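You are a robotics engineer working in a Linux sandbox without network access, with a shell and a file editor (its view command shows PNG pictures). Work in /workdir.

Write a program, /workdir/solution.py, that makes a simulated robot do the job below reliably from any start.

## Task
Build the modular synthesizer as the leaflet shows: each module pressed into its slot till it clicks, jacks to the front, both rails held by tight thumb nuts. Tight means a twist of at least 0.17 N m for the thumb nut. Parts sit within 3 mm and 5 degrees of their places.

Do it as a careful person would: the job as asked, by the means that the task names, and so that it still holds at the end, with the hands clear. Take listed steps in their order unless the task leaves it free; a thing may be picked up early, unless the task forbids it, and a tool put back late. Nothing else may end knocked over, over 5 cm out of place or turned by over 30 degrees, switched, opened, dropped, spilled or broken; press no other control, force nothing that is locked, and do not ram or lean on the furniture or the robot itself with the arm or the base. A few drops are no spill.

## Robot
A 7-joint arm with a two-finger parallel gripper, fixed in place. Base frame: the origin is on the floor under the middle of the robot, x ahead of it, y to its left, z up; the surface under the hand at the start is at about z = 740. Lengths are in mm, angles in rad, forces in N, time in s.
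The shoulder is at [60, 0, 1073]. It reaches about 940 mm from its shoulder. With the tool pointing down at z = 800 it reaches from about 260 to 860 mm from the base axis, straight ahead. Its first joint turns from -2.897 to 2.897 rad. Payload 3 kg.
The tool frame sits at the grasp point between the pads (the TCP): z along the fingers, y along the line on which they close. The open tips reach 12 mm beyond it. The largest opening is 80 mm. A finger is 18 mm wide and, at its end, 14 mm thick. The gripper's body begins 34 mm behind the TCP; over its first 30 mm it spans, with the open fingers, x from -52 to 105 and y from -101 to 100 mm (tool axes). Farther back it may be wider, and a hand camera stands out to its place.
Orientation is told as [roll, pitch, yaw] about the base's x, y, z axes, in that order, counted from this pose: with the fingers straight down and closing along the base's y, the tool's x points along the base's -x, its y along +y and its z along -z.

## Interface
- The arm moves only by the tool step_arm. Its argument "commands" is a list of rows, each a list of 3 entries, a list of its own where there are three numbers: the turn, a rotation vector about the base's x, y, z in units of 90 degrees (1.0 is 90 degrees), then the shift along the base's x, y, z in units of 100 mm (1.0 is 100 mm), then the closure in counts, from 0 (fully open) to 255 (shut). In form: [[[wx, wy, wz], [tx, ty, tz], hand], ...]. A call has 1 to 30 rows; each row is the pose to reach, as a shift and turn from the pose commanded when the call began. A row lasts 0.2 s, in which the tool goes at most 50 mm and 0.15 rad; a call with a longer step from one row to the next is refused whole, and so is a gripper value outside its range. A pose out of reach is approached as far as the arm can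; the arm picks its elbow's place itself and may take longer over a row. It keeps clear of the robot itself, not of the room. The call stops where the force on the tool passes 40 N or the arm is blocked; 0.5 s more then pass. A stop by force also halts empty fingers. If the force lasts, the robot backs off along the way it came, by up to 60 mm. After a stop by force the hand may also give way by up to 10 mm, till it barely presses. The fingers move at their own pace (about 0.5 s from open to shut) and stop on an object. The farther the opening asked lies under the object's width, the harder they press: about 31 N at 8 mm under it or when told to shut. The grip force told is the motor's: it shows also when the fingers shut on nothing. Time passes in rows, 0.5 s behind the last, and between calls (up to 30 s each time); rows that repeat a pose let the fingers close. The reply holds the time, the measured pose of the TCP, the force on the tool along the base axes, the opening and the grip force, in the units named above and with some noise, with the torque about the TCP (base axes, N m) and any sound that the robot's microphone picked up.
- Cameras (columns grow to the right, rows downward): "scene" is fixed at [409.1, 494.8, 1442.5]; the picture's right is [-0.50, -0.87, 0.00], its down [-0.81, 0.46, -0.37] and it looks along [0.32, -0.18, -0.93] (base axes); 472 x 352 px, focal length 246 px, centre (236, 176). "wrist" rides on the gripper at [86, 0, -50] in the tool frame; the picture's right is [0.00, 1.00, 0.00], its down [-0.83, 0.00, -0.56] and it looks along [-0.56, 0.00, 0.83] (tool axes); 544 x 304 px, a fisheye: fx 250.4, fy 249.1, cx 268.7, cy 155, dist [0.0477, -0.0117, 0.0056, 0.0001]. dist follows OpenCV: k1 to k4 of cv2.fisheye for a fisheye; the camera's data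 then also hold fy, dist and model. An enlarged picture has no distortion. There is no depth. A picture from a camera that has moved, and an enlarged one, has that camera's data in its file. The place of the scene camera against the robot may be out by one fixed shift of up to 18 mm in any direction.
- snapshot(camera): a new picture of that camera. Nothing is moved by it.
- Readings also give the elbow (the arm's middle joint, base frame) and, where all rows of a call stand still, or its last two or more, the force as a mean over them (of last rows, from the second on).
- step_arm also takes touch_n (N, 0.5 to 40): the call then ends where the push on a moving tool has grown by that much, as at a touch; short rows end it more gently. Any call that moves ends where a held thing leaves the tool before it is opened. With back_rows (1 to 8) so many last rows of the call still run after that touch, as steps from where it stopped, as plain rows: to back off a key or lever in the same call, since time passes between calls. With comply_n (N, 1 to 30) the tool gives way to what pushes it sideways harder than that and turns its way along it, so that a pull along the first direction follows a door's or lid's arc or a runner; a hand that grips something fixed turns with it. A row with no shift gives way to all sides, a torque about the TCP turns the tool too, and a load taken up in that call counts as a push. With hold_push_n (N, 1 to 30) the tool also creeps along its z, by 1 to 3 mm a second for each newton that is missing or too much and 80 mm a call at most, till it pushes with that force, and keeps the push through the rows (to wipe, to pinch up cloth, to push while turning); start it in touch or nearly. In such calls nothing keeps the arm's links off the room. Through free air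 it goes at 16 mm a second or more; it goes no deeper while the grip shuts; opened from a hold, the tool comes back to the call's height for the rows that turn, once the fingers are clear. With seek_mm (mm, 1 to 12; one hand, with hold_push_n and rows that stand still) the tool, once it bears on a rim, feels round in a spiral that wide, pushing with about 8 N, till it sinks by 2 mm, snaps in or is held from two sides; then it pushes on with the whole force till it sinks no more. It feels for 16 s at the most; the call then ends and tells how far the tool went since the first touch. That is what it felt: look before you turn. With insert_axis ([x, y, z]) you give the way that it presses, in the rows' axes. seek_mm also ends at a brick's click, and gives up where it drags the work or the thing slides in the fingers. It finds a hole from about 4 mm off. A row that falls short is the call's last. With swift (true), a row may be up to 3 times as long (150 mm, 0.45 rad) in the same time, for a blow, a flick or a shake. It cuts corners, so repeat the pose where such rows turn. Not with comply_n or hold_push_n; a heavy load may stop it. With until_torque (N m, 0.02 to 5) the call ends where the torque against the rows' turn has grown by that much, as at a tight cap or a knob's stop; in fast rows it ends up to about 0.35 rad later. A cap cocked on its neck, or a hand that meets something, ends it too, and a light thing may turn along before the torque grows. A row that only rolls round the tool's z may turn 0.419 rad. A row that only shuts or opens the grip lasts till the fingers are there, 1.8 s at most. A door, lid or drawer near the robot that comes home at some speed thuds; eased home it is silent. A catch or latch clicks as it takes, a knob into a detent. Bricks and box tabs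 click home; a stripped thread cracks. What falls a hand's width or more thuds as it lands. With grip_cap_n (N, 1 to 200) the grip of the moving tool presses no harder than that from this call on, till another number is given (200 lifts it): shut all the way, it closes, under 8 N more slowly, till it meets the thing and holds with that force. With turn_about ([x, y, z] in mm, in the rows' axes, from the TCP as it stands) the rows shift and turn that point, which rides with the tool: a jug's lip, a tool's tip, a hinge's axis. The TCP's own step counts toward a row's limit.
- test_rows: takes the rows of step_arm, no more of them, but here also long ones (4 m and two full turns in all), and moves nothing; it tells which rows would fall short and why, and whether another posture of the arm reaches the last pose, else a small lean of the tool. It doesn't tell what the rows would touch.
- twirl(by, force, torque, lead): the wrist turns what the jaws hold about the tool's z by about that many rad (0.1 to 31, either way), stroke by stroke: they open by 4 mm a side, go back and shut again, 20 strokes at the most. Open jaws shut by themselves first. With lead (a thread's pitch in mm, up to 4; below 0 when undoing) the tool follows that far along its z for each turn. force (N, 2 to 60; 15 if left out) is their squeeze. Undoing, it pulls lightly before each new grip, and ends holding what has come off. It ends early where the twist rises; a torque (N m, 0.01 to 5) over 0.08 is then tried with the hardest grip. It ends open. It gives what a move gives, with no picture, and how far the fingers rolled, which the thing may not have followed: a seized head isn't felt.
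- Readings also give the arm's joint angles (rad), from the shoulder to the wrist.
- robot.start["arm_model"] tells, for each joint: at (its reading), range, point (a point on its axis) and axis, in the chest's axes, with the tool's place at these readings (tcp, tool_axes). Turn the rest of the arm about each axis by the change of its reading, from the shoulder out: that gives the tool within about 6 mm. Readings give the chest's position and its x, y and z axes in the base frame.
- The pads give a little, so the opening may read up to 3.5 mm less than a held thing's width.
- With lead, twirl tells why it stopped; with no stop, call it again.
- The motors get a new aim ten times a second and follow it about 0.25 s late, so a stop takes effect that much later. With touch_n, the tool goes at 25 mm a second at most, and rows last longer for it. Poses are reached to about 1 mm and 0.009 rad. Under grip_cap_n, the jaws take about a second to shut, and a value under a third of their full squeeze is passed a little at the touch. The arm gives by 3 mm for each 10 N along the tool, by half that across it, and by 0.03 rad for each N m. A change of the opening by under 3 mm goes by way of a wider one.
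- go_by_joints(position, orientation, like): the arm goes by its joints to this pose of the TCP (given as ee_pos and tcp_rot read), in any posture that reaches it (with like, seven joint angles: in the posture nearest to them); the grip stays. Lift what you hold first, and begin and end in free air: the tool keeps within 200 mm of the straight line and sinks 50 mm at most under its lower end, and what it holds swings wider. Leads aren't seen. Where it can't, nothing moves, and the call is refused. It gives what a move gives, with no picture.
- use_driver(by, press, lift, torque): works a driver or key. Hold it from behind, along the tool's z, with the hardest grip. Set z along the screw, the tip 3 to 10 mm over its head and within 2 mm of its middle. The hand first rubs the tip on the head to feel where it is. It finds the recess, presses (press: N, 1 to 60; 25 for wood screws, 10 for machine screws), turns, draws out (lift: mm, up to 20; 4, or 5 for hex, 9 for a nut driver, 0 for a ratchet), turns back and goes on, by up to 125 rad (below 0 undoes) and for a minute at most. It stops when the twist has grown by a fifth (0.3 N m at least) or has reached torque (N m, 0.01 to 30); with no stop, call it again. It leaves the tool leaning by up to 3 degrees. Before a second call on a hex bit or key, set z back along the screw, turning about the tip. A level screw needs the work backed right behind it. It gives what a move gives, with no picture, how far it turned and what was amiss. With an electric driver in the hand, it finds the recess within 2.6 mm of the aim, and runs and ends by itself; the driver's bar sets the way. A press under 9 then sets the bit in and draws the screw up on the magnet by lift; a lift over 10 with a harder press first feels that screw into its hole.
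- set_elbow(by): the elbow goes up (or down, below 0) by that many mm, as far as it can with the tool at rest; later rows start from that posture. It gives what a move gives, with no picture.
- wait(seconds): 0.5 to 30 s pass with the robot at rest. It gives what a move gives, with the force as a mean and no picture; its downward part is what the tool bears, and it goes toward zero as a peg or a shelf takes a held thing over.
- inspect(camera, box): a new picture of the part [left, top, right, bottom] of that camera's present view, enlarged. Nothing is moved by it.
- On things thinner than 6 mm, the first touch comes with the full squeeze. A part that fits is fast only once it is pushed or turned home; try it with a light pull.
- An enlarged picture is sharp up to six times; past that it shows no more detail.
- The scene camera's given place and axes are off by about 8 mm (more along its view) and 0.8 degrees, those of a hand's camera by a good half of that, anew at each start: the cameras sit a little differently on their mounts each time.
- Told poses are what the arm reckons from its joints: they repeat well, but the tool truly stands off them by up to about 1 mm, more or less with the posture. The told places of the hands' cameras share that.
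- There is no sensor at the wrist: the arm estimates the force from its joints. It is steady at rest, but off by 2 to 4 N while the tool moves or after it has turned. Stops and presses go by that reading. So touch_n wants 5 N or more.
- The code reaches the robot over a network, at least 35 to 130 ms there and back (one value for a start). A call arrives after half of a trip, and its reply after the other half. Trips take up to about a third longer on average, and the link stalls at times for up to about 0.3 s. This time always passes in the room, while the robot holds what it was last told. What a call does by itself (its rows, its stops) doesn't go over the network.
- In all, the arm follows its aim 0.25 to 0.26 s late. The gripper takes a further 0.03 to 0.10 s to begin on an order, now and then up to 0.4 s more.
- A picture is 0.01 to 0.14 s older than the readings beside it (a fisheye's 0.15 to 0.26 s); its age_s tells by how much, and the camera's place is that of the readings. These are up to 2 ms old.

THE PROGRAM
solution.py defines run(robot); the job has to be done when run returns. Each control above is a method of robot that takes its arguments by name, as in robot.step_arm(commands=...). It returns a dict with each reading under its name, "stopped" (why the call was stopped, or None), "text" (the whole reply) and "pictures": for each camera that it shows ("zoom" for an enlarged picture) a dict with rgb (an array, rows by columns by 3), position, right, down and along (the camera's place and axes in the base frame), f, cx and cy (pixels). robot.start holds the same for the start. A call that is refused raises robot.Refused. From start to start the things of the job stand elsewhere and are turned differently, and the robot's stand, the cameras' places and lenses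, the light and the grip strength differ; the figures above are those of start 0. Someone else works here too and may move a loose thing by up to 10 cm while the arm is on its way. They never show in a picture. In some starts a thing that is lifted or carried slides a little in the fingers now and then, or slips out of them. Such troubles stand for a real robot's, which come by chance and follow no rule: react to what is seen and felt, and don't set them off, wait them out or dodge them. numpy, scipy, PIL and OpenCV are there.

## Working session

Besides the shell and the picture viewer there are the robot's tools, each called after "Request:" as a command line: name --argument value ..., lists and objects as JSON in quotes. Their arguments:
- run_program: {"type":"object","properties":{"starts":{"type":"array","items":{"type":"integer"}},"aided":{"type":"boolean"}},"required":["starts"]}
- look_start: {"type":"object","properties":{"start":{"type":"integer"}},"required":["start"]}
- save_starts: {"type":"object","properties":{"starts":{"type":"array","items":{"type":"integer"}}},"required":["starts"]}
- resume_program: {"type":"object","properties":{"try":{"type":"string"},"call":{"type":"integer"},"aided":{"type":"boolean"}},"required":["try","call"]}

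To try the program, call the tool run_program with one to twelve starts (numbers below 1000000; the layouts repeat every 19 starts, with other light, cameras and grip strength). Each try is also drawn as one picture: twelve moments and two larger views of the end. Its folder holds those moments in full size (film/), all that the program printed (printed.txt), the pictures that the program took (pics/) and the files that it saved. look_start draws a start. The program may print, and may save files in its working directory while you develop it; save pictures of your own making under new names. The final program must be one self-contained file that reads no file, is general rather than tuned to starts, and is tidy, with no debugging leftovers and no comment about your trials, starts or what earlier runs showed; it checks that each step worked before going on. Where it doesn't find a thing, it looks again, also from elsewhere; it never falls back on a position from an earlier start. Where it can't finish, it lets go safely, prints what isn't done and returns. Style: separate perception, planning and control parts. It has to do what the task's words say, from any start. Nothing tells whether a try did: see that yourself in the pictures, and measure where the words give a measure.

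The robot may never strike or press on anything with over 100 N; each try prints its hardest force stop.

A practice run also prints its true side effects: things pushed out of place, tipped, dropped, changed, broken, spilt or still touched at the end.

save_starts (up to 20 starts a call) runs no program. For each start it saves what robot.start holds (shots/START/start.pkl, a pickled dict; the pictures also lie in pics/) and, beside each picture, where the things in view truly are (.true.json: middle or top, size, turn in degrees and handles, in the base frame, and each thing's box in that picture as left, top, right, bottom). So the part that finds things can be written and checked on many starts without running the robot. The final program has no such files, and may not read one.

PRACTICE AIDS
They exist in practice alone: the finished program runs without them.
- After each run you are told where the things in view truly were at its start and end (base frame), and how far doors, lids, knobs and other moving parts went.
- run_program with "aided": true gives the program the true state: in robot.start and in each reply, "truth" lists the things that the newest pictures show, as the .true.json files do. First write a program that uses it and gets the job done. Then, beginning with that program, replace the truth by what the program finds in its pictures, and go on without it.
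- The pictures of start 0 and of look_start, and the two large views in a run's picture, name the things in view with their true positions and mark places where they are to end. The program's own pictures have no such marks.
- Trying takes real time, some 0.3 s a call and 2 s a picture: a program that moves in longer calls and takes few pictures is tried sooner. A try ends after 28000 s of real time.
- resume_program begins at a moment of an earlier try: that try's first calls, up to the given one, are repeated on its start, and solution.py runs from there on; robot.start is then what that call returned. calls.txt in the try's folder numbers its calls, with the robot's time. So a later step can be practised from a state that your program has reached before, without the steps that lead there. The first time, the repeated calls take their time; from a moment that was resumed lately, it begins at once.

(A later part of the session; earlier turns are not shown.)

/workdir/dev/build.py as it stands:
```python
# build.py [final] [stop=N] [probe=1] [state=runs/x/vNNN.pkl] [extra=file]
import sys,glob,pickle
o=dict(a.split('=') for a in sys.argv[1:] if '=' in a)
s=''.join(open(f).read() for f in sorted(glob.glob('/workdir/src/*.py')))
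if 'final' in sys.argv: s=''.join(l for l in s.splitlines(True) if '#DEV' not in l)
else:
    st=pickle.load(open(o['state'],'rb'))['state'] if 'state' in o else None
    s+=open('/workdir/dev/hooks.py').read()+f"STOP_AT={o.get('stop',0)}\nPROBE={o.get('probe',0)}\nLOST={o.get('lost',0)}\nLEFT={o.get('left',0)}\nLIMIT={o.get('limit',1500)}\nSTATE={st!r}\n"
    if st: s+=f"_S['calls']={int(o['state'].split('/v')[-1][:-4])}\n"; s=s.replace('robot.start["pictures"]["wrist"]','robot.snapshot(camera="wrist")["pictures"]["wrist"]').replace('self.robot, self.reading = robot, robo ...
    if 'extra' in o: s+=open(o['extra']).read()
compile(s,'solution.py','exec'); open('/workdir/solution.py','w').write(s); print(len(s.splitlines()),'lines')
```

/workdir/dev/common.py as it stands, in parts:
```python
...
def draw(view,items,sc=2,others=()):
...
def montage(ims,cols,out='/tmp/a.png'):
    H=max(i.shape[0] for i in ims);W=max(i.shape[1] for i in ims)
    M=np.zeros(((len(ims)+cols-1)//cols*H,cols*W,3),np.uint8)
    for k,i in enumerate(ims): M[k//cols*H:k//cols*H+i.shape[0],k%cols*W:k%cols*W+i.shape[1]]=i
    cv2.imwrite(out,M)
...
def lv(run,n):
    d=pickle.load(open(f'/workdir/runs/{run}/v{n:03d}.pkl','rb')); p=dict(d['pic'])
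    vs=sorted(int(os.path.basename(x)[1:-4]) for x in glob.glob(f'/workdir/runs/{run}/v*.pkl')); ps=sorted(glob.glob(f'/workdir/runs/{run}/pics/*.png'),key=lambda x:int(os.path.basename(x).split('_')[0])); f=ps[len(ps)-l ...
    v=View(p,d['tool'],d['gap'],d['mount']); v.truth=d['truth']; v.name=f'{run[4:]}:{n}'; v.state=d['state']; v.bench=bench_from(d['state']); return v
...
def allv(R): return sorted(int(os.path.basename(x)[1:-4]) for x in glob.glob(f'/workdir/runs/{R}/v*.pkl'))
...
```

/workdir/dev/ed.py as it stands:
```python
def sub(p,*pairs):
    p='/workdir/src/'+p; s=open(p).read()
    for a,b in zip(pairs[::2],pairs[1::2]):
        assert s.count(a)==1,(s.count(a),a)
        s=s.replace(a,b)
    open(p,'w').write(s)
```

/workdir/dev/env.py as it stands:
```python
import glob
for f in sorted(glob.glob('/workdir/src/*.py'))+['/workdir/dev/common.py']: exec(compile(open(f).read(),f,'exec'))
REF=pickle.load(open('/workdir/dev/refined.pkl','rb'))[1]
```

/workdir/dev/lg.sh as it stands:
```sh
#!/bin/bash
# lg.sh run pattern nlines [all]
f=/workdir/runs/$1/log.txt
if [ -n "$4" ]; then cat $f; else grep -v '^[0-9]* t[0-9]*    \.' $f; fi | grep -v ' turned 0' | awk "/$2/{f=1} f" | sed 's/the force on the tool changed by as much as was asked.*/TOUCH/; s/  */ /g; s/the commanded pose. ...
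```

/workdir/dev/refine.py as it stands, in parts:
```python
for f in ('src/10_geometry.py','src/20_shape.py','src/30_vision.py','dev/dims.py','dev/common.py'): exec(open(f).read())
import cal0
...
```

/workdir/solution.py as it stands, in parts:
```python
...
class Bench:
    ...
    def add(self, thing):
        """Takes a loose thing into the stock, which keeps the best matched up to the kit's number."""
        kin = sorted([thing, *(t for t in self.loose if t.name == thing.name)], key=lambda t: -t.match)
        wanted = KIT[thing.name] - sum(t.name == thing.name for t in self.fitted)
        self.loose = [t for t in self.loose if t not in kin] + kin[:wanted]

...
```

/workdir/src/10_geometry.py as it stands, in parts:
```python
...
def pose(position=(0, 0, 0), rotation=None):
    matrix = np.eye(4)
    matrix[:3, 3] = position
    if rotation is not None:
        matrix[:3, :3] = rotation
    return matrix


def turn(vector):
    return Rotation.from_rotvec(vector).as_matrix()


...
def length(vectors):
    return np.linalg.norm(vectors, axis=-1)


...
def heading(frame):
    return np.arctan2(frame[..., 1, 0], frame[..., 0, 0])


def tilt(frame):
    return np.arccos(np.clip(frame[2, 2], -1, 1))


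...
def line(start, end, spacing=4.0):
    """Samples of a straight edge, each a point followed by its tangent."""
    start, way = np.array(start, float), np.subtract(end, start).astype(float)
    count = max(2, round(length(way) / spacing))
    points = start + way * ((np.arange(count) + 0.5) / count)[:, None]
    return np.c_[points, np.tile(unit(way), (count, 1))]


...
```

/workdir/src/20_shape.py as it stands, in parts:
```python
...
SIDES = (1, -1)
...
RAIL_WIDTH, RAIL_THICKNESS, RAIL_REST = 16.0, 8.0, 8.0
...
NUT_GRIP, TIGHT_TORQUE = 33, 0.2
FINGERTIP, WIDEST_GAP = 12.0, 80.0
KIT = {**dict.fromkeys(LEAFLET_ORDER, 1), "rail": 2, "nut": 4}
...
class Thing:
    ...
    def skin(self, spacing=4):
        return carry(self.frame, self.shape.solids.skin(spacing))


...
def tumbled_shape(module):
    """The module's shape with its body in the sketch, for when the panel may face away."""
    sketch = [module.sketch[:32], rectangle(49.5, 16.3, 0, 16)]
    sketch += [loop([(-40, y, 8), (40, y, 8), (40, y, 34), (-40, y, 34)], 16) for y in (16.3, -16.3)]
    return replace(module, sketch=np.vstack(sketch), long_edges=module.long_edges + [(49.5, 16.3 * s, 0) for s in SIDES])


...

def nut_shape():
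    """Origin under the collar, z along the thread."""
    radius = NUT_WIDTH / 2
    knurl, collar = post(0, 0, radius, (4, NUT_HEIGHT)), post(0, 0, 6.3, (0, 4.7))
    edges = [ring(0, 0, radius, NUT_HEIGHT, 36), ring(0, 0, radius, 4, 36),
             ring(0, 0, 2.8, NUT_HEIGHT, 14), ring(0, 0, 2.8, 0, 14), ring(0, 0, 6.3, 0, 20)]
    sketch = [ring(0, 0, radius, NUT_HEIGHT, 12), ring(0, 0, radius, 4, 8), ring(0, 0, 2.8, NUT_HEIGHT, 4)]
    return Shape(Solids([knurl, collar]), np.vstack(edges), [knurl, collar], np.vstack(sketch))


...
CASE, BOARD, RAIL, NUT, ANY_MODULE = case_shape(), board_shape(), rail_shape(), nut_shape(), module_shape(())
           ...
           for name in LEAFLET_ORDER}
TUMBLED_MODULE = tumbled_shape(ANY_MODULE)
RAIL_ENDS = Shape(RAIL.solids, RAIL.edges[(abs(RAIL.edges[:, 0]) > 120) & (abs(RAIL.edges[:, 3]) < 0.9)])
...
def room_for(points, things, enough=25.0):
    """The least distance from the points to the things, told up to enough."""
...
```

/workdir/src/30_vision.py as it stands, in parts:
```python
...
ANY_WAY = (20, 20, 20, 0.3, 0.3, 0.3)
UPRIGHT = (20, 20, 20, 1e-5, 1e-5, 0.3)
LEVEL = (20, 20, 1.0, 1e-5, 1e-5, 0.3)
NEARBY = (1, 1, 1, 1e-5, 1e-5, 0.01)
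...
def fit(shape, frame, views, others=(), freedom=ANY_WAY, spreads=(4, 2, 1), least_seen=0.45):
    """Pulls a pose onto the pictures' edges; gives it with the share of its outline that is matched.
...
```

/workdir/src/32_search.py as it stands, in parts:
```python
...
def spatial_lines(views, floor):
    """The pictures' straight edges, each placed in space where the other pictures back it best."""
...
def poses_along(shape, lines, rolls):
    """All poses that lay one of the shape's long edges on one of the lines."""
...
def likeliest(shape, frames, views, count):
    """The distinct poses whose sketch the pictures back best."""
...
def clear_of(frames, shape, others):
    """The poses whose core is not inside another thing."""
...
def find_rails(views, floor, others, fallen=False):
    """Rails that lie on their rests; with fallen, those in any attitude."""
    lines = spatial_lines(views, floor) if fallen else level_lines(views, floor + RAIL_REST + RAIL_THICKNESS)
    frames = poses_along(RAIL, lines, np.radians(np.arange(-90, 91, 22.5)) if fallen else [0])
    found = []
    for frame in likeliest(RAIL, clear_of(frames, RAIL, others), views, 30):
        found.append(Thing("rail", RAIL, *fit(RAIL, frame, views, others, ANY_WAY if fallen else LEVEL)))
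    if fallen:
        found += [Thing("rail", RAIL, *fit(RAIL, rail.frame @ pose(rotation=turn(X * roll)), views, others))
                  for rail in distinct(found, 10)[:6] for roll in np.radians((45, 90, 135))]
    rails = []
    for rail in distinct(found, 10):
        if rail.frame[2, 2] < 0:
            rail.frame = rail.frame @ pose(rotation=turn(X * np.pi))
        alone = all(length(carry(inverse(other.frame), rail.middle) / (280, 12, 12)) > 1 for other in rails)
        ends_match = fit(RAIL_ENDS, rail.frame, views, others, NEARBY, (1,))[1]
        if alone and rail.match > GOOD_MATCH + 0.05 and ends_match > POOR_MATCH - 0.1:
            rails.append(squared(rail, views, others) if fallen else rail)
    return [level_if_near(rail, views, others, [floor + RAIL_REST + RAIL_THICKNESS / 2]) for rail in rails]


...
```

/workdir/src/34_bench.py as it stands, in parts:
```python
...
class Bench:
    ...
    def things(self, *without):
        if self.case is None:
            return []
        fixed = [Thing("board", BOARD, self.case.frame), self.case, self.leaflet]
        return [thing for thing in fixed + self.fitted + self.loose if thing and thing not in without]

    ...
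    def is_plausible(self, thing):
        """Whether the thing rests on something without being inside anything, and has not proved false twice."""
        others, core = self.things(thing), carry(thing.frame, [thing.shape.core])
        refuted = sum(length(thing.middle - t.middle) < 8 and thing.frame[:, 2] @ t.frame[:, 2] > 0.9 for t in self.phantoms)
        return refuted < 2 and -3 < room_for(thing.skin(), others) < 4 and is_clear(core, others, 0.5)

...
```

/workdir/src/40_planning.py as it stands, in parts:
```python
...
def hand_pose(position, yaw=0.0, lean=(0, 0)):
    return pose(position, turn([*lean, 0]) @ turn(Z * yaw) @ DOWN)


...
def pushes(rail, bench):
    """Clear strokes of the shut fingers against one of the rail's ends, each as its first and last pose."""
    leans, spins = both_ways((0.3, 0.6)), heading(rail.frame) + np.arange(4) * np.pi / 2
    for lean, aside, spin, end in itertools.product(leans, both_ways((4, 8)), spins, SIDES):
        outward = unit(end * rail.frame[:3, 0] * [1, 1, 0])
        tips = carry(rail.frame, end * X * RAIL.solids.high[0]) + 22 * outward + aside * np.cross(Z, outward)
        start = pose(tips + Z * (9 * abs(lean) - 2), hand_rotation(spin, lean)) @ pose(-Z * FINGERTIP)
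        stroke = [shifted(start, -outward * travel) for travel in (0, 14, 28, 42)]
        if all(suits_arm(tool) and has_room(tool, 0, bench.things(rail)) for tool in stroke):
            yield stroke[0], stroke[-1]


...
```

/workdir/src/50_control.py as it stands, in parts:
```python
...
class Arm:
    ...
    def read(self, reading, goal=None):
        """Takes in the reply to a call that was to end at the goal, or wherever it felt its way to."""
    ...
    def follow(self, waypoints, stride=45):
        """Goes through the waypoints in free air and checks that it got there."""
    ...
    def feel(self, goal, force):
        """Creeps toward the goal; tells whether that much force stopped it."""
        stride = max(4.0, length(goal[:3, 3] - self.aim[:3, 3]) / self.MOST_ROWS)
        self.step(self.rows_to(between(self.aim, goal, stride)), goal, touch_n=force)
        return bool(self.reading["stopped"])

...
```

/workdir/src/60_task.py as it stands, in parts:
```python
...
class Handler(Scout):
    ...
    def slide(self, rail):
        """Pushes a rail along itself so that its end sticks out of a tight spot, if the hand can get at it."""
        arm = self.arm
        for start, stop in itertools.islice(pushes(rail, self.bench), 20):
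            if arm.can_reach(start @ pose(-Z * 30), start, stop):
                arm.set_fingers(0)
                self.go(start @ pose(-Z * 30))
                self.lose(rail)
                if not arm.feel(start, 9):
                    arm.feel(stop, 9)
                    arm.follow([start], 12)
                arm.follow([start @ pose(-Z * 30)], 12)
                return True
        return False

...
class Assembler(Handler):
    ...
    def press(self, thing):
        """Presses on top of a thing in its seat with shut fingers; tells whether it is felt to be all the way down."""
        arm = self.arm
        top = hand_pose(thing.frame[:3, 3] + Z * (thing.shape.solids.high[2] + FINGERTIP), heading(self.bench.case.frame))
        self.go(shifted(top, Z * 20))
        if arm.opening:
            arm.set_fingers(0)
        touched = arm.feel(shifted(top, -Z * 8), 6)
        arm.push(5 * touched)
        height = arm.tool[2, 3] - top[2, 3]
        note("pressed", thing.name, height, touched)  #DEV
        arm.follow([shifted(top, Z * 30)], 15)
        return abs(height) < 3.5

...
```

```bash
cd /workdir && W=170 dev/lg.sh 041_start1003 '=====' 100 all
```

```text
340 t0 ===== front rail
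341 t438 . [652.4, 109.1, 983.7] [-0.002, 0.396, 0.0] F [-1.65, 0.68, -1.44] Tz -0.15 g 79.9 0.0
343 t439 . [688.7, 109.1, 983.0] [0.004, 0.403, 0.003] F [-2.6, 1.3, 0.2] Tz -0.08 g 79.9 0.0
344 t439 found rail [586.26 107.93 765.11] 0.0 0.65 True
346 t441 . [599.9, 107.0, 987.4] [0.005, 0.3, -0.002] F [-2.8, 1.6, -1.3] Tz 0.0 g 79.9 0.1
349 t444 . [549.9, 69.7, 981.8] [0.0, 0.0, 0.794] F [-1.8, 0.8, -1.1] Tz 0.0 g 79.9 0.1
352 t448 . [549.7, 146.0, 981.7] [0.0, 0.002, -0.801] F [-3.9, 1.9, -2.4] Tz -0.15 g 79.9 0.1
353 t448 confirm rail [585.03 110.66 756.67] [-1.22 2.73 -8.43 0. -0. 0.04] 0.8 | err [ 0.03 -0.34 -1.33] yaw -90.0 tilt 0
353 t448 case [683.04 109.92 752.31] [ 0.29 -0.01 -0.99 0. -0. 0.01] 0.64 | err [ 1.04 -0.08 -1.29] yaw -90.0 tilt 0
354 t448 unreachable would fall short: row 5, 6, 7, 8 (row 5: joint 7 at its end (1 is at the shoulder); short by 9.0 mm and 1.274 rad; another posture of the arm reaches
355 t448 unreachable would fall short: row 5, 6 (row 5: joint 7 at its end (1 is at the shoulder); short by 5.0 mm and 0.681 rad; another posture of the arm reaches the l
356 t448 unreachable would fall short: row 5, 6, 7, 8 (row 5: joint 7 at its end (1 is at the shoulder); short by 9.0 mm and 1.274 rad; another posture of the arm reaches
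357 t448 unreachable would fall short: row 5, 6 (row 5: joint 7 at its end (1 is at the shoulder); short by 5.0 mm and 0.663 rad; another posture of the arm reaches the l
359 t456 . [549.7, 145.8, 981.7] [0.002, 0.003, -0.799] F [-4.1, 2.01, -1.86] Tz -0.18 g 0.0 25.7
360 t459 . [564.6, 273.2, 797.0] [-0.002, -0.299, -0.002] F [-3.0, 2.3, -2.6] Tz -0.13 g 0.0 25.4
361 t461 . [573.3, 272.7, 769.2] [-0.002, -0.299, -0.004] F [-1.2, 0.1, 1.0] Tz -0.05 g 0.0 25.8
362 t464 . [573.9, 230.8, 769.3] [-0.002, -0.299, -0.004] F [-0.2, -0.8, -0.8] Tz 0.16 g 0.0 25.8
363 t465 . [573.8, 257.9, 768.5] [-0.004, -0.297, -0.002] F [0.3, -0.9, 0.3] Tz 0.04 g 0.0 0.0 stops so far: 1, the hardest at 40 N stopped in row 5: the force on the too
363 t465 SETBACK the arm was stopped in row 5: the force on the tool passed its limit at 40 N (the readings are from after the stop); 
364 t466 . [574.5, 257.1, 768.6] [-0.004, -0.297, -0.002] F [0.16, -0.55, 1.46] Tz 0.05 g 6.1 0.0 stops so far: 1, the hardest at 40 N
365 t468 . [568.9, 256.3, 922.5] [-0.002, -0.297, -0.002] F [0.8, 0.2, -0.4] Tz 0.03 g 6.1 0.1 stops so far: 1, the hardest at 40 N
365 t468 ===== front rail
366 t470 . [569.0, 256.3, 922.6] [-0.002, -0.297, -0.002] F [0.79, 0.41, -0.27] Tz -0.01 g 79.9 0.0 stops so far: 1, the hardest at 40 N
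368 t472 . [621.0, 109.7, 982.6] [0.005, 0.4, 0.0] F [2.2, -0.9, 1.0] Tz -0.02 g 79.9 0.1 stops so far: 1, the hardest at 40 N
369 t472 found rail [585.21 75.91 764.18] 0.0 0.76 True
369 t472 found rail [601.17 102.52 764.41] 0.0 0.6 False
371 t474 . [598.6, 74.8, 986.1] [-0.002, 0.299, -0.004] F [1.8, -1.6, 1.3] Tz -0.01 g 79.9 0.1 stops so far: 1, the hardest at 40 N
374 t476 . [548.7, 37.2, 981.0] [0.0, 0.0, 0.796] F [3.1, -1.1, 1.0] Tz 0.13 g 79.9 0.1 stops so far: 1, the hardest at 40 N
377 t480 . [548.6, 113.6, 980.5] [-0.002, 0.002, -0.804] F [0.1, 0.3, 0.5] Tz 0.13 g 79.9 0.1 stops so far: 1, the hardest at 40 N
378 t480 confirm rail [586.29 77.34 755.74] [ 1.08 1.43 -8.44 0. 0. -0.02] 0.7 | err [ 1.29 -0.66 -2.26] yaw -90.0 tilt 0
378 t480 case [683.78 109.88 752.37] [ 1.03 -0.05 -0.93 0. -0. -0.04] 0.6 | err [ 1.78 -0.12 -1.23] yaw -90.0 tilt 0
379 t480 take rail [586.08 -53.66 768.45 1.57 0.15 -0. ] 30.0 0.41
380 t484 . [548.6, 113.4, 980.5] [-0.002, 0.003, -0.803] F [0.21, -0.39, 0.6] Tz 0.11 g 30.2 0.1 stops so far: 1, the hardest at 40 N
381 t488 . [585.9, -59.9, 943.7] [-0.002, -0.152, 1.567] F [4.1, -1.8, 1.8] Tz 0.21 g 30.2 0.0 stops so far: 1, the hardest at 40 N
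382 t490 . [585.8, -59.3, 797.9] [-0.002, -0.15, 1.566] F [4.1, -1.6, 1.7] Tz 0.22 g 30.2 0.1 stops so far: 1, the hardest at 40 N
383 t490 still [ 0.32 0.54 1.66 -0.1 -0.03 0. ] 0.61
384 t492 . [586.3, -55.0, 768.6] [-0.002, -0.15, 1.567] F [-0.8, 0.4, -0.9] Tz 0.01 g 30.2 0.1 stops so far: 1, the hardest at 40 N
385 t494 . [585.4, -54.6, 768.3] [0.0, -0.15, 1.567] F [-3.08, -1.32, -0.24] Tz 0.11 g 15.8 32.7 stops so far: 1, the hardest at 40 N
386 t495 . [585.4, -54.1, 778.2] [0.0, -0.145, 1.567] F [-2.8, -0.4, -0.7] Tz 0.0 g 15.8 33.1 stops so far: 1, the hardest at 40 N
387 t497 . [503.6, -22.8, 792.3] [0.0, -0.148, 1.567] F [1.4, 0.2, 0.9] Tz 0.12 g 15.8 33.1 stops so far: 1, the hardest at 40 N
388 t499 . [504.0, -23.0, 776.0] [0.0, -0.157, 1.567] F [-0.2, -0.1, -1.0] Tz -0.13 g 15.8 32.4 stops so far: 1, the hardest at 40 N stopped in row 5: TOUCH
389 t500 . [503.9, -22.8, 776.1] [0.005, -0.15, 1.567] F [-0.67, 0.12, -2.09] Tz -0.13 g 23.8 0.1 stops so far: 1, the hardest at 40 N
390 t502 . [503.9, -26.6, 801.5] [0.005, -0.15, 1.567] F [-0.7, 0.3, -2.2] Tz -0.22 g 23.8 0.2 stops so far: 1, the hardest at 40 N
391 t503 . [503.2, -27.1, 861.9] [0.003, -0.148, 1.567] F [-0.9, 2.0, -1.1] Tz -0.08 g 23.8 0.0 stops so far: 1, the hardest at 40 N
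392 t504 . [503.2, -27.1, 861.8] [0.003, -0.148, 1.567] F [-0.88, 2.03, -1.07] Tz -0.09 g 79.9 0.0 stops so far: 1, the hardest at 40 N
394 t508 . [517.7, 109.3, 986.6] [-0.002, 0.296, -0.004] F [-2.8, 0.8, -0.8] Tz -0.15 g 79.9 0.1 stops so far: 1, the hardest at 40 N
397 t511 . [467.6, 71.5, 980.9] [0.002, 0.0, 0.798] F [-2.1, 1.5, -1.9] Tz -0.18 g 79.9 0.1 stops so far: 1, the hardest at 40 N
400 t514 . [467.5, 147.4, 980.6] [-0.004, -0.002, -0.804] F [-4.9, 1.4, -3.3] Tz -0.32 g 79.9 0.0 stops so far: 1, the hardest at 40 N
401 t514 confirm rail [503.59 109.99 764.79] [-0.19 -0.28 0.42 -0. 0. 0.55] 0.77 | err [ 0.59 -0.01 -1.21] yaw -90.0 tilt 0
401 t514 case [683.46 110.44 752.33] [ 0.71 0.51 -0.97 -0. -0. 0.07] 0.64 | err [ 1.46 0.44 -1.27] yaw -90.0 tilt 0
402 t514 take rail [503.59 109.99 774.29 1.58 0. -0. ] 30.0 0.0
403 t518 . [467.4, 147.4, 980.5] [-0.004, -0.002, -0.803] F [-5.34, 1.25, -3.07] Tz -0.32 g 29.5 0.0 stops so far: 1, the hardest at 40 N
404 t522 . [503.5, 109.1, 804.4] [0.002, -0.002, 1.576] F [-0.5, -0.8, -0.2] Tz -0.13 g 29.5 0.0 stops so far: 1, the hardest at 40 N
405 t522 still [-0.14 -0.29 0.68 -0.15 0.01 0.04] 0.68
406 t524 . [503.7, 109.1, 774.6] [0.002, -0.002, 1.576] F [0.5, 1.5, -0.4] Tz 0.06 g 29.5 0.0 stops so far: 1, the hardest at 40 N
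407 t526 . [503.8, 109.0, 774.6] [0.002, -0.002, 1.576] F [0.48, 1.09, -0.19] Tz 0.05 g 15.5 32.5 stops so far: 1, the hardest at 40 N
408 t527 . [503.4, 108.8, 784.1] [0.0, -0.002, 1.576] F [-0.1, 0.1, -1.1] Tz -0.11 g 15.5 33.1 stops so far: 1, the hardest at 40 N
409 t529 . [618.0, 108.7, 848.1] [0.0, 0.002, 1.567] F [-1.9, -0.3, 0.3] Tz 0.01 g 15.5 33.4 stops so far: 1, the hardest at 40 N
410 t530 . [617.9, 108.8, 843.7] [0.0, 0.002, 1.567] F [1.5, 0.2, -1.2] Tz -0.01 g 15.5 32.3 stops so far: 1, the hardest at 40 N
411 t531 . [618.1, 108.5, 839.0] [0.0, 0.0, 1.567] F [-1.0, -1.6, 0.1] Tz 0.03 g 15.5 33.2 stops so far: 1, the hardest at 40 N stopped in row 4: TOUCH
411 t531 SEEK 20.26
412 t536 . [615.9, 109.6, 822.0] [0.002, -0.08, 1.578] F [-1.68, -0.83, 2.08] Tz -0.13 g 15.5 32.8 the tool went since the first touch: [-2.3, 0.7, -16.9] stops so far: 1
413 t538 . [616.0, 109.4, 827.6] [0.002, -0.08, 1.578] F [1.0, 0.2, -2.1] Tz 0.02 g 15.5 32.7 stops so far: 1, the hardest at 40 N
414 t538 . [616.1, 109.5, 827.7] [0.002, -0.08, 1.578] F [1.09, 0.13, -1.38] Tz 0.01 g 20.5 0.1 stops so far: 1, the hardest at 40 N
415 t540 . [616.6, 107.8, 853.6] [0.002, -0.08, 1.578] F [-0.3, 0.2, 0.1] Tz -0.07 g 20.5 0.1 stops so far: 1, the hardest at 40 N
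416 t543 . [618.4, 110.5, 844.8] [0.003, -0.001, 0.002] F [-2.9, 0.7, -0.7] Tz -0.06 g 20.5 0.1 stops so far: 1, the hardest at 40 N
417 t544 . [618.4, 110.5, 844.8] [0.003, -0.001, 0.002] F [-3.13, 0.88, -0.68] Tz -0.08 g 0.0 22.6 stops so far: 1, the hardest at 40 N
418 t546 . [618.3, 110.1, 827.1] [0.003, -0.001, 0.002] F [-0.1, 0.1, 1.4] Tz -0.02 g 0.0 23.0 stops so far: 1, the hardest at 40 N stopped in row 7: TOUCH
419 t549 . [618.3, 110.1, 827.1] [0.003, -0.001, 0.002] F [0.7, -0.3, 0.6] Tz 0.0 g 0.0 22.9 stops so far: 1, the hardest at 40 N
419 t549 pressed rail 2.17 True
420 t550 . [618.2, 110.5, 854.8] [0.003, -0.001, 0.002] F [0.9, -0.7, -0.3] Tz -0.11 g 0.0 22.7 stops so far: 1, the hardest at 40 N
421 t551 . [618.2, 110.3, 862.2] [0.003, -0.001, 0.002] F [1.4, 0.0, 0.1] Tz -0.02 g 0.0 22.9 stops so far: 1, the hardest at 40 N
422 t552 . [618.2, 110.3, 862.2] [0.003, -0.001, 0.002] F [1.39, -0.05, 0.08] Tz -0.05 g 79.6 0.1 stops so far: 1, the hardest at 40 N
424 t555 . [647.5, 72.3, 1005.1] [-0.004, 0.002, 0.799] F [2.4, 0.5, -0.4] Tz 0.05 g 79.6 0.1 stops so far: 1, the hardest at 40 N
427 t557 . [686.2, 110.5, 1011.1] [-0.002, 0.248, 0.002] F [0.1, 1.1, -0.5] Tz 0.0 g 79.6 0.1 stops so far: 1, the hardest at 40 N
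430 t560 . [647.4, 148.5, 1004.6] [-0.002, 0.004, -0.801] F [-1.6, 1.2, -0.9] Tz -0.08 g 79.6 0.0 stops so far: 1, the hardest at 40 N
431 t560 located [683.2 110.4 752.38] [ 0.44 0.47 -0.92 0. -0. -0.01] 0.62
432 t564 . [648.4, 148.3, 1024.6] [0.0, 0.004, -0.799] F [-0.3, 2.7, -0.8] Tz -0.07 g 79.6 0.0 stops so far: 1, the hardest at 40 N
```

```bash
cd /workdir && for r in runs/02[4589]* runs/038*; do echo $r $(grep -h pressed $r/log.txt | awk '{print $5}' | head -8); done; cat > /tmp/e.py <<'E'
exec(open('/workdir/dev/ed.py').read())
sub('40_planning.py','tips + Z * (9 * abs(lean) - 2)','tips + Z * (9 * abs(lean) + 0.5)')
sub('60_task.py','''                if not arm.feel(start, 9):
                    arm.feel(stop, 9)
                    arm.follow([start], 12)
                arm.follow([start @ pose(-Z * 30)], 12)
''','''                if not arm.feel(start, 9):
                    arm.feel(stop, 9)
                arm.follow([start @ pose(-Z * 30)], 8)
''')
E
python3 /tmp/e.py; grep -n "=====\|DROP\|found rail\|confirm rail" runs/038_start1002/log.txt | cut -c1-170 | sed -n '/back rail/,$p' | head -20
```

```text
runs/024_start100 1.85 1.83 2.27 2.75 1.95 1.94
runs/024_start101 1.43 1.87 1.99 2.75 2.2 2.11
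runs/024_start102 1.3 1.4 1.65 1.69 2.09 1.64
runs/024_start103 1.3 1.74 1.29 1.56 1.55 1.3
runs/024_start104 1.52 1.78 2.07 1.96 1.68 1.27
runs/024_start97 1.69 2.17 2.18 1.89 1.71 1.98
runs/024_start98 1.32 1.71 1.36 1.92 1.87 1.21
runs/024_start99 1.18 1.21 1.24 1.58 1.32 1.42
runs/025_start105 1.58 1.3 1.35 1.6 1.04 1.08
runs/025_start106 1.58 1.41 1.24 1.63 1.27 1.43
runs/025_start107 1.87 1.59 1.25 1.57 1.69 1.45
runs/025_start108 1.41 1.08 1.59 1.31 0.93 0.74
runs/025_start109 1.38 1.52 2.43 2.47 1.78 1.32
runs/025_start110 1.47 1.42 1.45 1.88 0.78 1.42
runs/025_start97 1.85 1.59 2.02 1.49 1.33 1.56
runs/025_start98 1.59 1.47 1.42 1.45 1.33 1.08
runs/028_start111 1.71 1.76 1.33 1.57 1.36 1.49
runs/029_start100 1.6 2.16 1.56 1.64 1.7 1.78
runs/029_start101 1.74
runs/029_start102
runs/029_start97
runs/029_start98 1.29
runs/029_start99
runs/038_start1001 1.42 1.16 1.41 1.23 1.53 1.24
runs/038_start1002 0.62 1.11 2.45 0.89 1.15 0.44
runs/038_start1003 2.43 2.15 1.73 1.76 1.68 1.79
runs/038_start1004 1.77 1.63 1.66 1.56 1.78 2.4 2.47 1.29
590:635 t752 ===== back rail
592:638 t754 confirm rail [506.41 259.33 765.55] [-0.07 -0.71 -0.92 -0.    0.    0.05] 0.84 | err [ 0.41 -0.67 -0.45] yaw -90.0 tilt 0
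603:648 t768 DROP rail call 648 row 9 -> [-26.   1.  61.] yaw -90.0 tilt 90
607:650 t771 ===== back rail
614:666 t789 found rail [727.22  46.67 743.12] 1.31 0.68 False
616:669 t806 confirm rail [458.47 258.88 765.32] [ 0.09 -1.31 -1.16  0.    0.   -0.04] 0.86 | err [ 0.47 -1.12 -0.68] yaw -90.0 tilt 0
637:692 t835 ===== front rail
652:734 t891 found rail [783.07 276.41 734.41] 1.08 0.58 False
653:734 t891 found rail [606.2  260.37 814.97] 1.47 0.56 True
654:734 t891 found rail [584.24 619.77 758.54] 0.55 0.51 False
658:743 t912 confirm rail [608.3  259.76 813.61] [  2.1   -0.61  -1.36  -0.15 -12.96   0.06] 0.7 | err [ 2.3  -0.24 -1.39] yaw -90.0 tilt 90
662:744 t915 ===== front rail
667:756 t927 found rail [606.42 258.97 813.56] 1.48 0.6 True
671:765 t943 confirm rail [608.28 261.86 813.75] [  1.86   2.89   0.19  -0.4  -14.15  -0.14] 0.71 | err [ 2.28  1.86 -1.25] yaw -90.0 tilt 90
675:766 t946 ===== front rail
684:789 t971 found rail [606.26 259.17 814.54] 1.44 0.69 True
688:798 t992 confirm rail [607.65 259.9  814.24] [ 1.38  0.73 -0.3  -0.56 -8.92 -0.08] 0.68 | err [ 1.65 -0.1  -0.76] yaw -90.0 tilt 90
692:799 t995 ===== front rail
698:814 t1010 found rail [605.74 259.45 812.78] 1.56 0.64 True
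702:823 t1030 confirm rail [607.98 259.04 814.3 ] [  2.24  -0.41   1.52   0.32 -18.21   0.21] 0.7 | err [ 1.98 -0.96 -0.7 ] yaw -90.0 tilt 90
```

```bash
cd /workdir && cat > /tmp/e.py <<'E'
exec(open('/workdir/dev/ed.py').read())
sub('20_shape.py','FINGERTIP, WIDEST_GAP = 12.0, 80.0','FINGERTIP, SHUT_FINGERTIP, WIDEST_GAP = 12.0, 13.5, 80.0')
sub('60_task.py','''        arm = self.arm
        top = hand_pose(thing.frame[:3, 3] + Z * (thing.shape.solids.high[2] + FINGERTIP), heading(self.bench.case.frame))
''','''        arm, yaw = self.arm, heading(self.bench.case.frame)
        top = hand_pose(thing.frame[:3, 3] + Z * (thing.shape.solids.high[2] + SHUT_FINGERTIP), yaw)
''','abs(height) < 3.5','-4 < height < 2.5')
E
python3 /tmp/e.py; cat > dev/t_rail2.py <<'E'
exec(open('/workdir/dev/env.py').read())
VERBOSE=False
for R,n in (('038_start1002',666),('038_start1002',708),('038_start1002',734),('038_start1002',756),('038_start1003',262),('029_start100',365),('029_start100',437)):
    vs=allv(R); k=max(i for i,v in enumerate(vs) if v<=n); V=[lv(R,v) for v in vs[k-3:k+1]]; b=V[-1].bench
    trs=[t for v in V for t in v.truth if 'rail' in t['name']]
    t0=time.time(); F=find_rails(V,b.floor,b.things(),True); print(R,vs[k-3:k+1],'%.0fs'%(time.time()-t0))
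    for f in F:
        tr=min(trs,key=lambda t:length(f.middle-t['centre'])); print('   ',f.middle-tr['centre'],round(np.degrees(tilt(f.frame))),tr['tilt'],round(f.match,2),b.is_plausible(f))
E
python3 dev/t_rail2.py
```

```text
038_start1002 [657, 660, 663, 666] 11s
038_start1002 [698, 701, 704, 707] 6s
    [ 0.72 -1.26 -3.52] 90 90 0.61 False
038_start1002 [725, 728, 731, 734] 10s
    [ 84.96  18.57 -76.52] 61 0 0.56 False
    [-0.23  0.74 -0.82] 90 90 0.5 True
038_start1002 [747, 750, 753, 756] 12s
    [-0.07 -1.05 -1.94] 90 90 0.67 True
    [ 4.37 -1.08 -4.91] 90 0 0.65 False
038_start1003 [253, 256, 259, 262] 16s
    [ 0.54 -0.31 -1.68] 90 90 0.64 True
    [ 92.57  67.38 -71.17] 66 90 0.54 False
029_start100 [356, 359, 362, 365] 10s
    [ 0.42  0.38 -1.33] 24 29 0.68 True
    [ 88.51  63.62 -67.99] 67 29 0.48 False
029_start100 [428, 431, 434, 437] 10s
    [ 0.44  0.57 -2.06] 0 0 0.69 True
    [ 77.87 101.25 -75.  ] 67 0 0.51 False
```

```bash
cd /workdir && cat > /tmp/b.py <<'E'
exec(open('/workdir/dev/env.py').read())
VERBOSE=False
R='038_start1002'; V=[lv(R,v) for v in [657, 660, 663, 666]]; b=V[-1].bench; oth=b.things()
T=pose((606,260,815),turn(Z*np.pi/2)@turn(X*np.pi/2))
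f,m=fit(RAIL,T,V,oth,UPRIGHT); print(f[:3,3],m,fit(RAIL_ENDS,f,V,oth,NEARBY,(1,))[1])
lines=spatial_lines(V,b.floor)
print([l.round() .tolist() for l in lines if abs(l[:,0]-606).max()<12 and length(l[1]-l[0])>50])
frames=clear_of(poses_along(RAIL,lines,np.radians(np.arange(-90,91,22.5))),RAIL,oth)
for fr in likeliest(RAIL,frames,V,30): print(fr[:3,3].round(),round(tilt(fr),2),round(heading(fr),2))
montage([draw(v,[(RAIL,f)],1,oth) for v in V],2)
E
python3 /tmp/b.py
```

```text
[605.87 258.58 814.63] 0.5885331906443086 0.41393234375609855
[[[611.0, 122.0, 822.0], [609.0, 398.0, 822.0]], [[601.0, 398.0, 822.0], [602.0, 294.0, 822.0]], [[602.0, 261.0, 822.0], [603.0, 122.0, 822.0]], [[611.0, 122.0, 822.0], [609.0, 398.0, 822.0]], [[601.0, 397.0, 822.0], [602.0, 295.0, 822.0]], [[602.0, 268.0, 822.0], [603.0, 170.0, 822.0]], [[610.0, 129.0, 822.0], [610.0, 254.0, 822.0]], [[602.0, 254.0, 822.0], [602.0, 180.0, 822.0]], [[610.0, 259.0, 822.0], [610.0, 383.0, 822.0]], [[602.0, 385.0, 822.0], [602.0, 330.0, 822.0]], [[610.0, 129.0, 822.0], [610.0, 383.0, 822.0]], [[602.0, 383.0, 822.0], [602.0, 259.0, 822.0]], [[602.0, 243.0, 822.0], [602.0, 182.0, 822.0]], [[602.0, 354.0, 822.0], [602.0, 284.0, 822.0]], [[610.0, 264.0, 822.0], [609.0, 399.0, 822.0]], [[610.0, 178.0, 822.0], [610.0, 262.0, 822.0]], [[602.0, 258.0, 822.0], [602.0, 190.0, 822.0]], [[610.0, 250.0, 822.0], [610.0, 399.0, 822.0]], [[601.0, 398.0, 822.0], [602.0, 251.0, 822.0]], [[602.0, 246.0, 822.0], [602.0, 191.0, 822.0]], [[610.0, 274.0, 826.0], [609.0, 364.0, 826.0]], [[611.0, 124.0, 826.0], [610.0, 274.0, 826.0]], [[602.0, 389.0, 826.0], [601.0, 335.0, 822.0]], [[610.0, 196.0, 826.0], [610.0, 391.0, 826.0]], [[602.0, 290.0, 826.0], [601.0, 217.0, 822.0]]]
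[562. 254. 811.] 1.18 1.57
[764. 246. 747.] 1.18 1.62
[758. 358. 755.] 1.18 -1.53
[828. 338. 865.] 0.79 1.62
[758. 346. 755.] 1.18 -1.53
[562. 266. 811.] 1.18 -1.57
[761. 240. 756.] 1.18 1.67
[757. 374. 755.] 1.18 -1.53
[760. 252. 757.] 1.18 1.67
[721. -52. 759.] 1.18 1.57
[561. 197. 807.] 1.18 1.57
[759. 268. 760.] 1.18 1.67
[552. 242. 785.] 1.18 1.57
[840. 222. 877.] 1.39 -3.1
[561. 245. 807.] 1.18 1.57
[832. 354. 864.] 0.79 -1.52
[757. 288. 763.] 1.18 1.67
[835. 413. 874.] 1.38 0.04
[827. 363. 865.] 0.79 1.62
[562. 236. 811.] 1.18 1.57
[830. 310. 865.] 0.79 1.62
[836. 321. 873.] 1.57 0.05
[836. 313. 873.] 1.57 0.05
[562. 282. 811.] 1.18 -1.57
[722.  57. 759.] 1.18 1.57
[831. 319. 882.] 1.57 -3.11
[831. 311. 882.] 1.57 -3.11
[722.  33. 759.] 1.18 1.57
[829. 326. 865.] 0.79 1.62
[721. -68. 759.] 1.18 1.57
```

View /tmp/a.png

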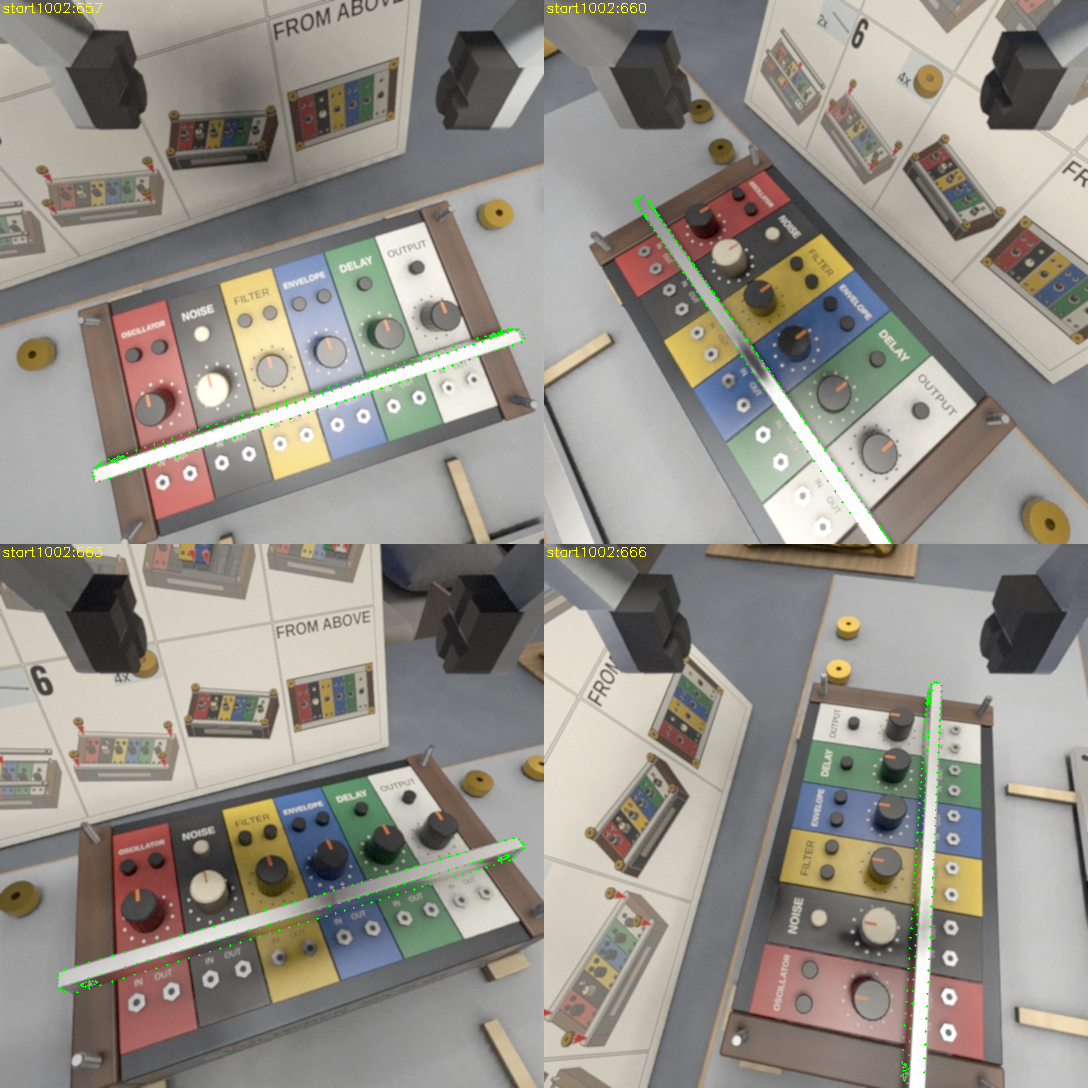

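```bash
cd /workdir && cat > /tmp/e.py <<'E'
exec(open('/workdir/dev/ed.py').read())
sub('20_shape.py','''def nut_shape():''','''def edgewise_shape(rail):
    """The rail's shape with a narrow face as the sketch, for when it stands on edge."""
    half = RAIL_THICKNESS / 2
    sketch = [line((-140, 7.85, half * side), (140, 7.85, half * side), 28) for side in SIDES]
    sketch += [line((140 * end, 7.85, -3), (140 * end, 7.85, 3), 1.5) for end in SIDES]
    return replace(rail, sketch=np.vstack(sketch), long_edges=[(140, 7.85, half * side) for side in SIDES])


def nut_shape():''',
'TUMBLED_MODULE = tumbled_shape(ANY_MODULE)','TUMBLED_MODULE, RAIL_ON_EDGE = tumbled_shape(ANY_MODULE), edgewise_shape(RAIL)')
s=open('/workdir/src/32_search.py').read()
a=s.index('    frames = poses_along(RAIL, lines'); b=s.index('    rails = []\n')
s=s[:a]+'''    attitudes = [(RAIL, (-45, -22, 0, 22, 45)), (RAIL_ON_EDGE, (68, 90, 112))] if fallen else [(RAIL, [0])]
    found = [Thing("rail", RAIL, *fit(RAIL, frame, views, others, ANY_WAY if fallen else LEVEL))
             for shape, rolls in attitudes
             for frame in likeliest(shape, clear_of(poses_along(shape, lines, np.radians(rolls)), RAIL, others), views, 30)]
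'''+s[b:]
open('/workdir/src/32_search.py','w').write(s)
sub('34_bench.py','-3 < room_for(thing.skin(), others) < 4','abs(room_for(thing.skin(), others)) < 4')
E
python3 /tmp/e.py; python3 dev/t_rail2.py
```

```text
038_start1002 [657, 660, 663, 666] 10s
    [-0.13 -1.46 -0.37] 90 90 0.59 True
038_start1002 [698, 701, 704, 707] 6s
    [ 0.71 -1.23 -3.49] 90 90 0.62 True
    [-10.76 204.65  65.11] 61 0 0.48 False
038_start1002 [725, 728, 731, 734] 11s
    [ 76.3  123.26 -71.77] 60 0 0.64 False
    [ 4.38  0.05 -5.37] 90 0 0.62 False
    [-0.23  0.76 -0.83] 90 90 0.5 True
    [-222.12  -87.65  -54.45] 90 90 0.42 False
038_start1002 [747, 750, 753, 756] 10s
    [ 4.37 -1.02 -4.91] 90 0 0.64 False
    [-0.07 -1.05 -1.94] 90 90 0.67 True
    [ 77.34 -13.15 -76.77] 90 0 0.38 False
038_start1003 [253, 256, 259, 262] 12s
    [ 0.53 -0.27 -1.66] 90 90 0.64 True
    [  88.32 -135.93   29.63] 2 0 0.44 False
029_start100 [356, 359, 362, 365] 14s
    [ 0.41  0.39 -1.33] 24 29 0.68 True
029_start100 [428, 431, 434, 437] 13s
    [ 0.44  0.57 -2.06] 0 0 0.69 True
```

```bash
cd /workdir && python3 dev/build.py state=runs/038_start1002/v657.pkl lost=1 stop=5
```

```text
1957 lines
```

Request:
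resume_program --try "038_start1002" --call 657 --aided true

```text
start 1002: the program ran to its end; ended at 942 s after 112 calls; force stops 0; side effects: none; picture: runs/042_start1002/film.png
truly, at the start (base frame, mm): clamp rail middle [506.0, 260.0, 766.0], turned -90.0 degrees; clamp rail middle [458.0, 260.0, 766.0], turned -90.0 degrees; oscillator module middle [580.0, -5.0, 786.0], turned -90.0 degrees; noise module middle [580.0, 590.0, 786.0], turned -90.0 degrees; filter module middle [580.0, 525.0, 786.0], turned -90.0 degrees; envelope module middle [580.0, 460.0, 786.0], turned -90.0 degrees; delay module middle [580.0, -70.0, 786.0], turned -90.0 degrees; output module middle [580.0, 60.0, 786.0], turned -90.0 degrees; thumb nut middle [707.0, 524.0, 760.0], turned 155.0 degrees; thumb nut middle [695.0, 460.0, 760.0], turned -90.0 degrees; thumb nut middle [695.0, 60.0, 760.0], turned -90.0 degrees; thumb nut middle [695.0, -10.0, 760.0], turned -90.0 degrees; grey kit board middle [580.0, 260.0, 753.0], turned -90.0 degrees; module case middle [632.0, 260.0, 790.0], turned -90.0 degrees
truly, at the end (base frame, mm): clamp rail middle [697.0, 260.0, 811.0], turned 90.0 degrees; clamp rail middle [567.0, 260.0, 811.0], turned -90.0 degrees; oscillator module middle [632.0, 358.0, 794.0], turned -90.0 degrees; noise module middle [632.0, 319.0, 794.0], turned -90.0 degrees; filter module middle [632.0, 280.0, 794.0], turned -90.0 degrees; envelope module middle [632.0, 241.0, 794.0], turned -90.0 degrees; delay module middle [632.0, 202.0, 794.0], turned -90.0 degrees; output module middle [632.0, 163.0, 794.0], turned -90.0 degrees; thumb nut middle [707.0, 524.0, 760.0], turned 155.0 degrees; thumb nut middle [695.0,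 460.0, 760.0], turned -90.0 degrees; thumb nut middle [695.0, 60.0, 760.0], turned -90.0 degrees; thumb nut middle [695.0, -10.0, 760.0], turned -90.0 degrees; module case middle [632.0, 260.0, 790.0], turned -90.0 degrees; grey kit board middle [580.0, 260.0, 753.0], turned -90.0 degrees; synthesizer leaflet middle [866.0, 320.0, 873.0], turned -87.0 degrees
The synthesizer is built.
```

```bash
cd /workdir && W=170 dev/lg.sh 042_start1002 '=====' 60
```

```text
659 t0 ===== back rail
674 t793 found rail [605.78 259.76 814.43] 1.57 0.58 True
683 t812 confirm rail [606.42 259.99 811.82] [ 0.64 0.23 -2.61 -0.51 -0. -0.19] 0.61 | err [ 0.42 -0.01 -3.18] yaw -90.0 tilt 90
683 t812 case [632.25 259.19 753.98] [-0.21 0.09 0.28 -0. 0. -0.01] 0.63 | err [ 0.25 -0.81 0.38] yaw -90.0 tilt 0
684 t812 take rail [603.8 129.14 828.33 -1.57 -0.01 -0.3 ] 22.0 0.82
687 t823 still [-1.67 -0.96 -0.49 -0.37 0.07 0.04] 0.67
700 t848 found rail [506.34 261.13 765.5 ] 0.0 0.83 True
709 t856 confirm rail [506.32 261.11 765.4 ] [-0.03 -0.02 -0.1 0. -0. -0.05] 0.65 | err [ 0.32 -0.89 -0.6 ] yaw 88.0 tilt 0
709 t856 case [632.12 259.09 754.68] [-0.33 -0.01 0.98 0. -0. 0.01] 0.63 | err [ 0.12 -0.91 1.08] yaw -90.0 tilt 0
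710 t856 take rail [505.96 261.12 774.9 1.53 -0. -0.04] 30.0 0.01
713 t863 still [-0.69 0.06 0.05 0.07 -0. -0.12] 0.7
725 t885 pressed rail -2.18 True
737 t896 located [631.93 259.31 754.09] [-0.53 0.21 0.38 -0. -0. 0.01] 0.64
737 t896 ===== front rail
740 t901 confirm rail [458.59 258.98 765.73] [ 0.21 -1.2 -0.75 0. 0. -0.02] 0.84 | err [ 0.59 -1.02 -0.27] yaw -90.0 tilt 0
740 t901 case [632.54 258.59 754.11] [ 0.61 -0.72 0.02 -0. 0. -0.05] 0.66 | err [ 0.54 -1.41 0.51] yaw -90.0 tilt 0
741 t901 take rail [458.59 258.98 775.23 1.57 0. 0. ] 30.0 0.0
744 t906 still [-0.4 0.1 -0.35 0.05 0.01 -0.02] 0.74
756 t927 pressed rail -1.31 True
768 t939 located [632.26 259.06 753.85] [ 0.33 -0.25 -0.24 -0. 0. -0.08] 0.59
```

```bash
cd /workdir && cat > /tmp/e.py <<'E'
exec(open('/workdir/dev/ed.py').read())
sub('60_task.py','return -4 < height < 2.5','return touched and height < 2.5')
E
python3 /tmp/e.py; python3 dev/build.py final; awk 'length>120 {print FILENAME":"FNR": "length": "$0}' solution.py; cat > dev/unused.py <<'E'
import ast,re,collections
s=open('/workdir/solution.py').read(); t=ast.parse(s)
c=collections.Counter(re.findall(r'\w+',s))
names=set()
for n in ast.walk(t):
    if isinstance(n,(ast.FunctionDef,ast.ClassDef)): names.add(n.name)
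    if isinstance(n,ast.Name) and isinstance(n.ctx,ast.Store): names.add(n.id)
    if isinstance(n,ast.Attribute) and isinstance(n.ctx,ast.Store): names.add(n.attr)
    if isinstance(n,ast.alias): names.add(n.asname or n.name)
print('once:',[n for n in names if c[n]<2])
for f in ast.walk(t):
    if isinstance(f,ast.FunctionDef):
        st={n.id for n in ast.walk(f) if isinstance(n,ast.Name) and isinstance(n.ctx,ast.Store)}|{a.arg for a in f.args.args}
        ld={n.id for n in ast.walk(f) if isinstance(n,ast.Name) and isinstance(n.ctx,ast.Load)}
        if st-ld-{'_','self'}: print(f.name,st-ld)
import builtins
alln=names|{a.arg for f in ast.walk(t) if isinstance(f,ast.arguments) for a in f.args+[x for x in (f.vararg,f.kwarg) if x]}|set(dir(builtins))|{h.name for h in ast.walk(t) if isinstance(h,ast.ExceptHandler)}
print('undefined:',{n.id for n in ast.walk(t) if isinstance(n,ast.Name)}-alln)
E
python3 dev/unused.py
```

```text
1876 lines
solution.py:256: 121:     return replace(module, sketch=np.vstack(sketch), long_edges=module.long_edges + [(49.5, 16.3 * s, 0) for s in SIDES])
solution.py:271: 122:         sketch += [rectangle(77.1, cheek, top, 25), line((50.7 * side, -117, SLOT_RIM), (50.7 * side, 117, SLOT_RIM), 40)]
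solution.py:285: 122:         pieces += [box((79 * a, 89 * a), (100 * b, 129 * b), (0, 12)), box((37 * a, 66 * a), (141 * b, 151 * b), (0, 12))]
solution.py:727: 126:     on_knob = grid((-7, -4, -1), (-5, 0, 5), [KNOB_TOP]) if tilt(frame) < TUMBLED else ring(0, 0, 10, KNOB_TOP - 4, 24)[:, :3]
solution.py:787: 126:         starts += likeliest(TUMBLED_MODULE, clear_of(frames[shows_green_flank(frames, views)], ANY_MODULE, others), views, 16)
solution.py:796: 121:     return [level_if_near(module, views, others, [floor]) for module in distinct(found, 28) if module.match > GOOD_MATCH]
solution.py:816: 124:              for frame in likeliest(shape, clear_of(poses_along(shape, lines, np.radians(rolls)), RAIL, others), views, 30)]
solution.py:851: 121:     spots = np.vstack([view.at_height(np.argwhere(mask[::3, ::3, 0] > 0.45)[:, None, ::-1] * 3.0, heights).reshape(-1, 3)
solution.py:949: 125:         refuted = sum(length(thing.middle - t.middle) < 8 and thing.frame[:, 2] @ t.frame[:, 2] > 0.9 for t in self.phantoms)
solution.py:1089: 127:         return (load is None or is_clear(carry(tool, load), obstacles, margin)) and hand_is_clear(tool, gap, obstacles, margin)
solution.py:1133: 132:     way_in = [pose((x, 0, depth + z), turn(-Y * dip)) for x, z, dip in ((3, 7, 0.08), (3, 0, 0.08), (-1.5, 0, 0.08), (-1.5, -6, 0))]
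solution.py:1251: 121:     upright, lying = ((0, 0.3, 0.6, 0.9), (1.57, 1.88)) if thing.shape is NUT else ((0, 0.2), (1.5, 1.65, 2.0, 2.3, 2.6))
solution.py:1293: 127:     runs = [[yaw for _, yaw in run] for is_clear, run in itertools.groupby(zip(clear, yaws), lambda pair: pair[0]) if is_clear]
solution.py:1454: 123:             if suits_arm(tool) and hand_is_clear(tool, self.arm.gap, self.bench.things(), 12) and self.arm.can_reach(tool):
once: []
undefined: set()
```

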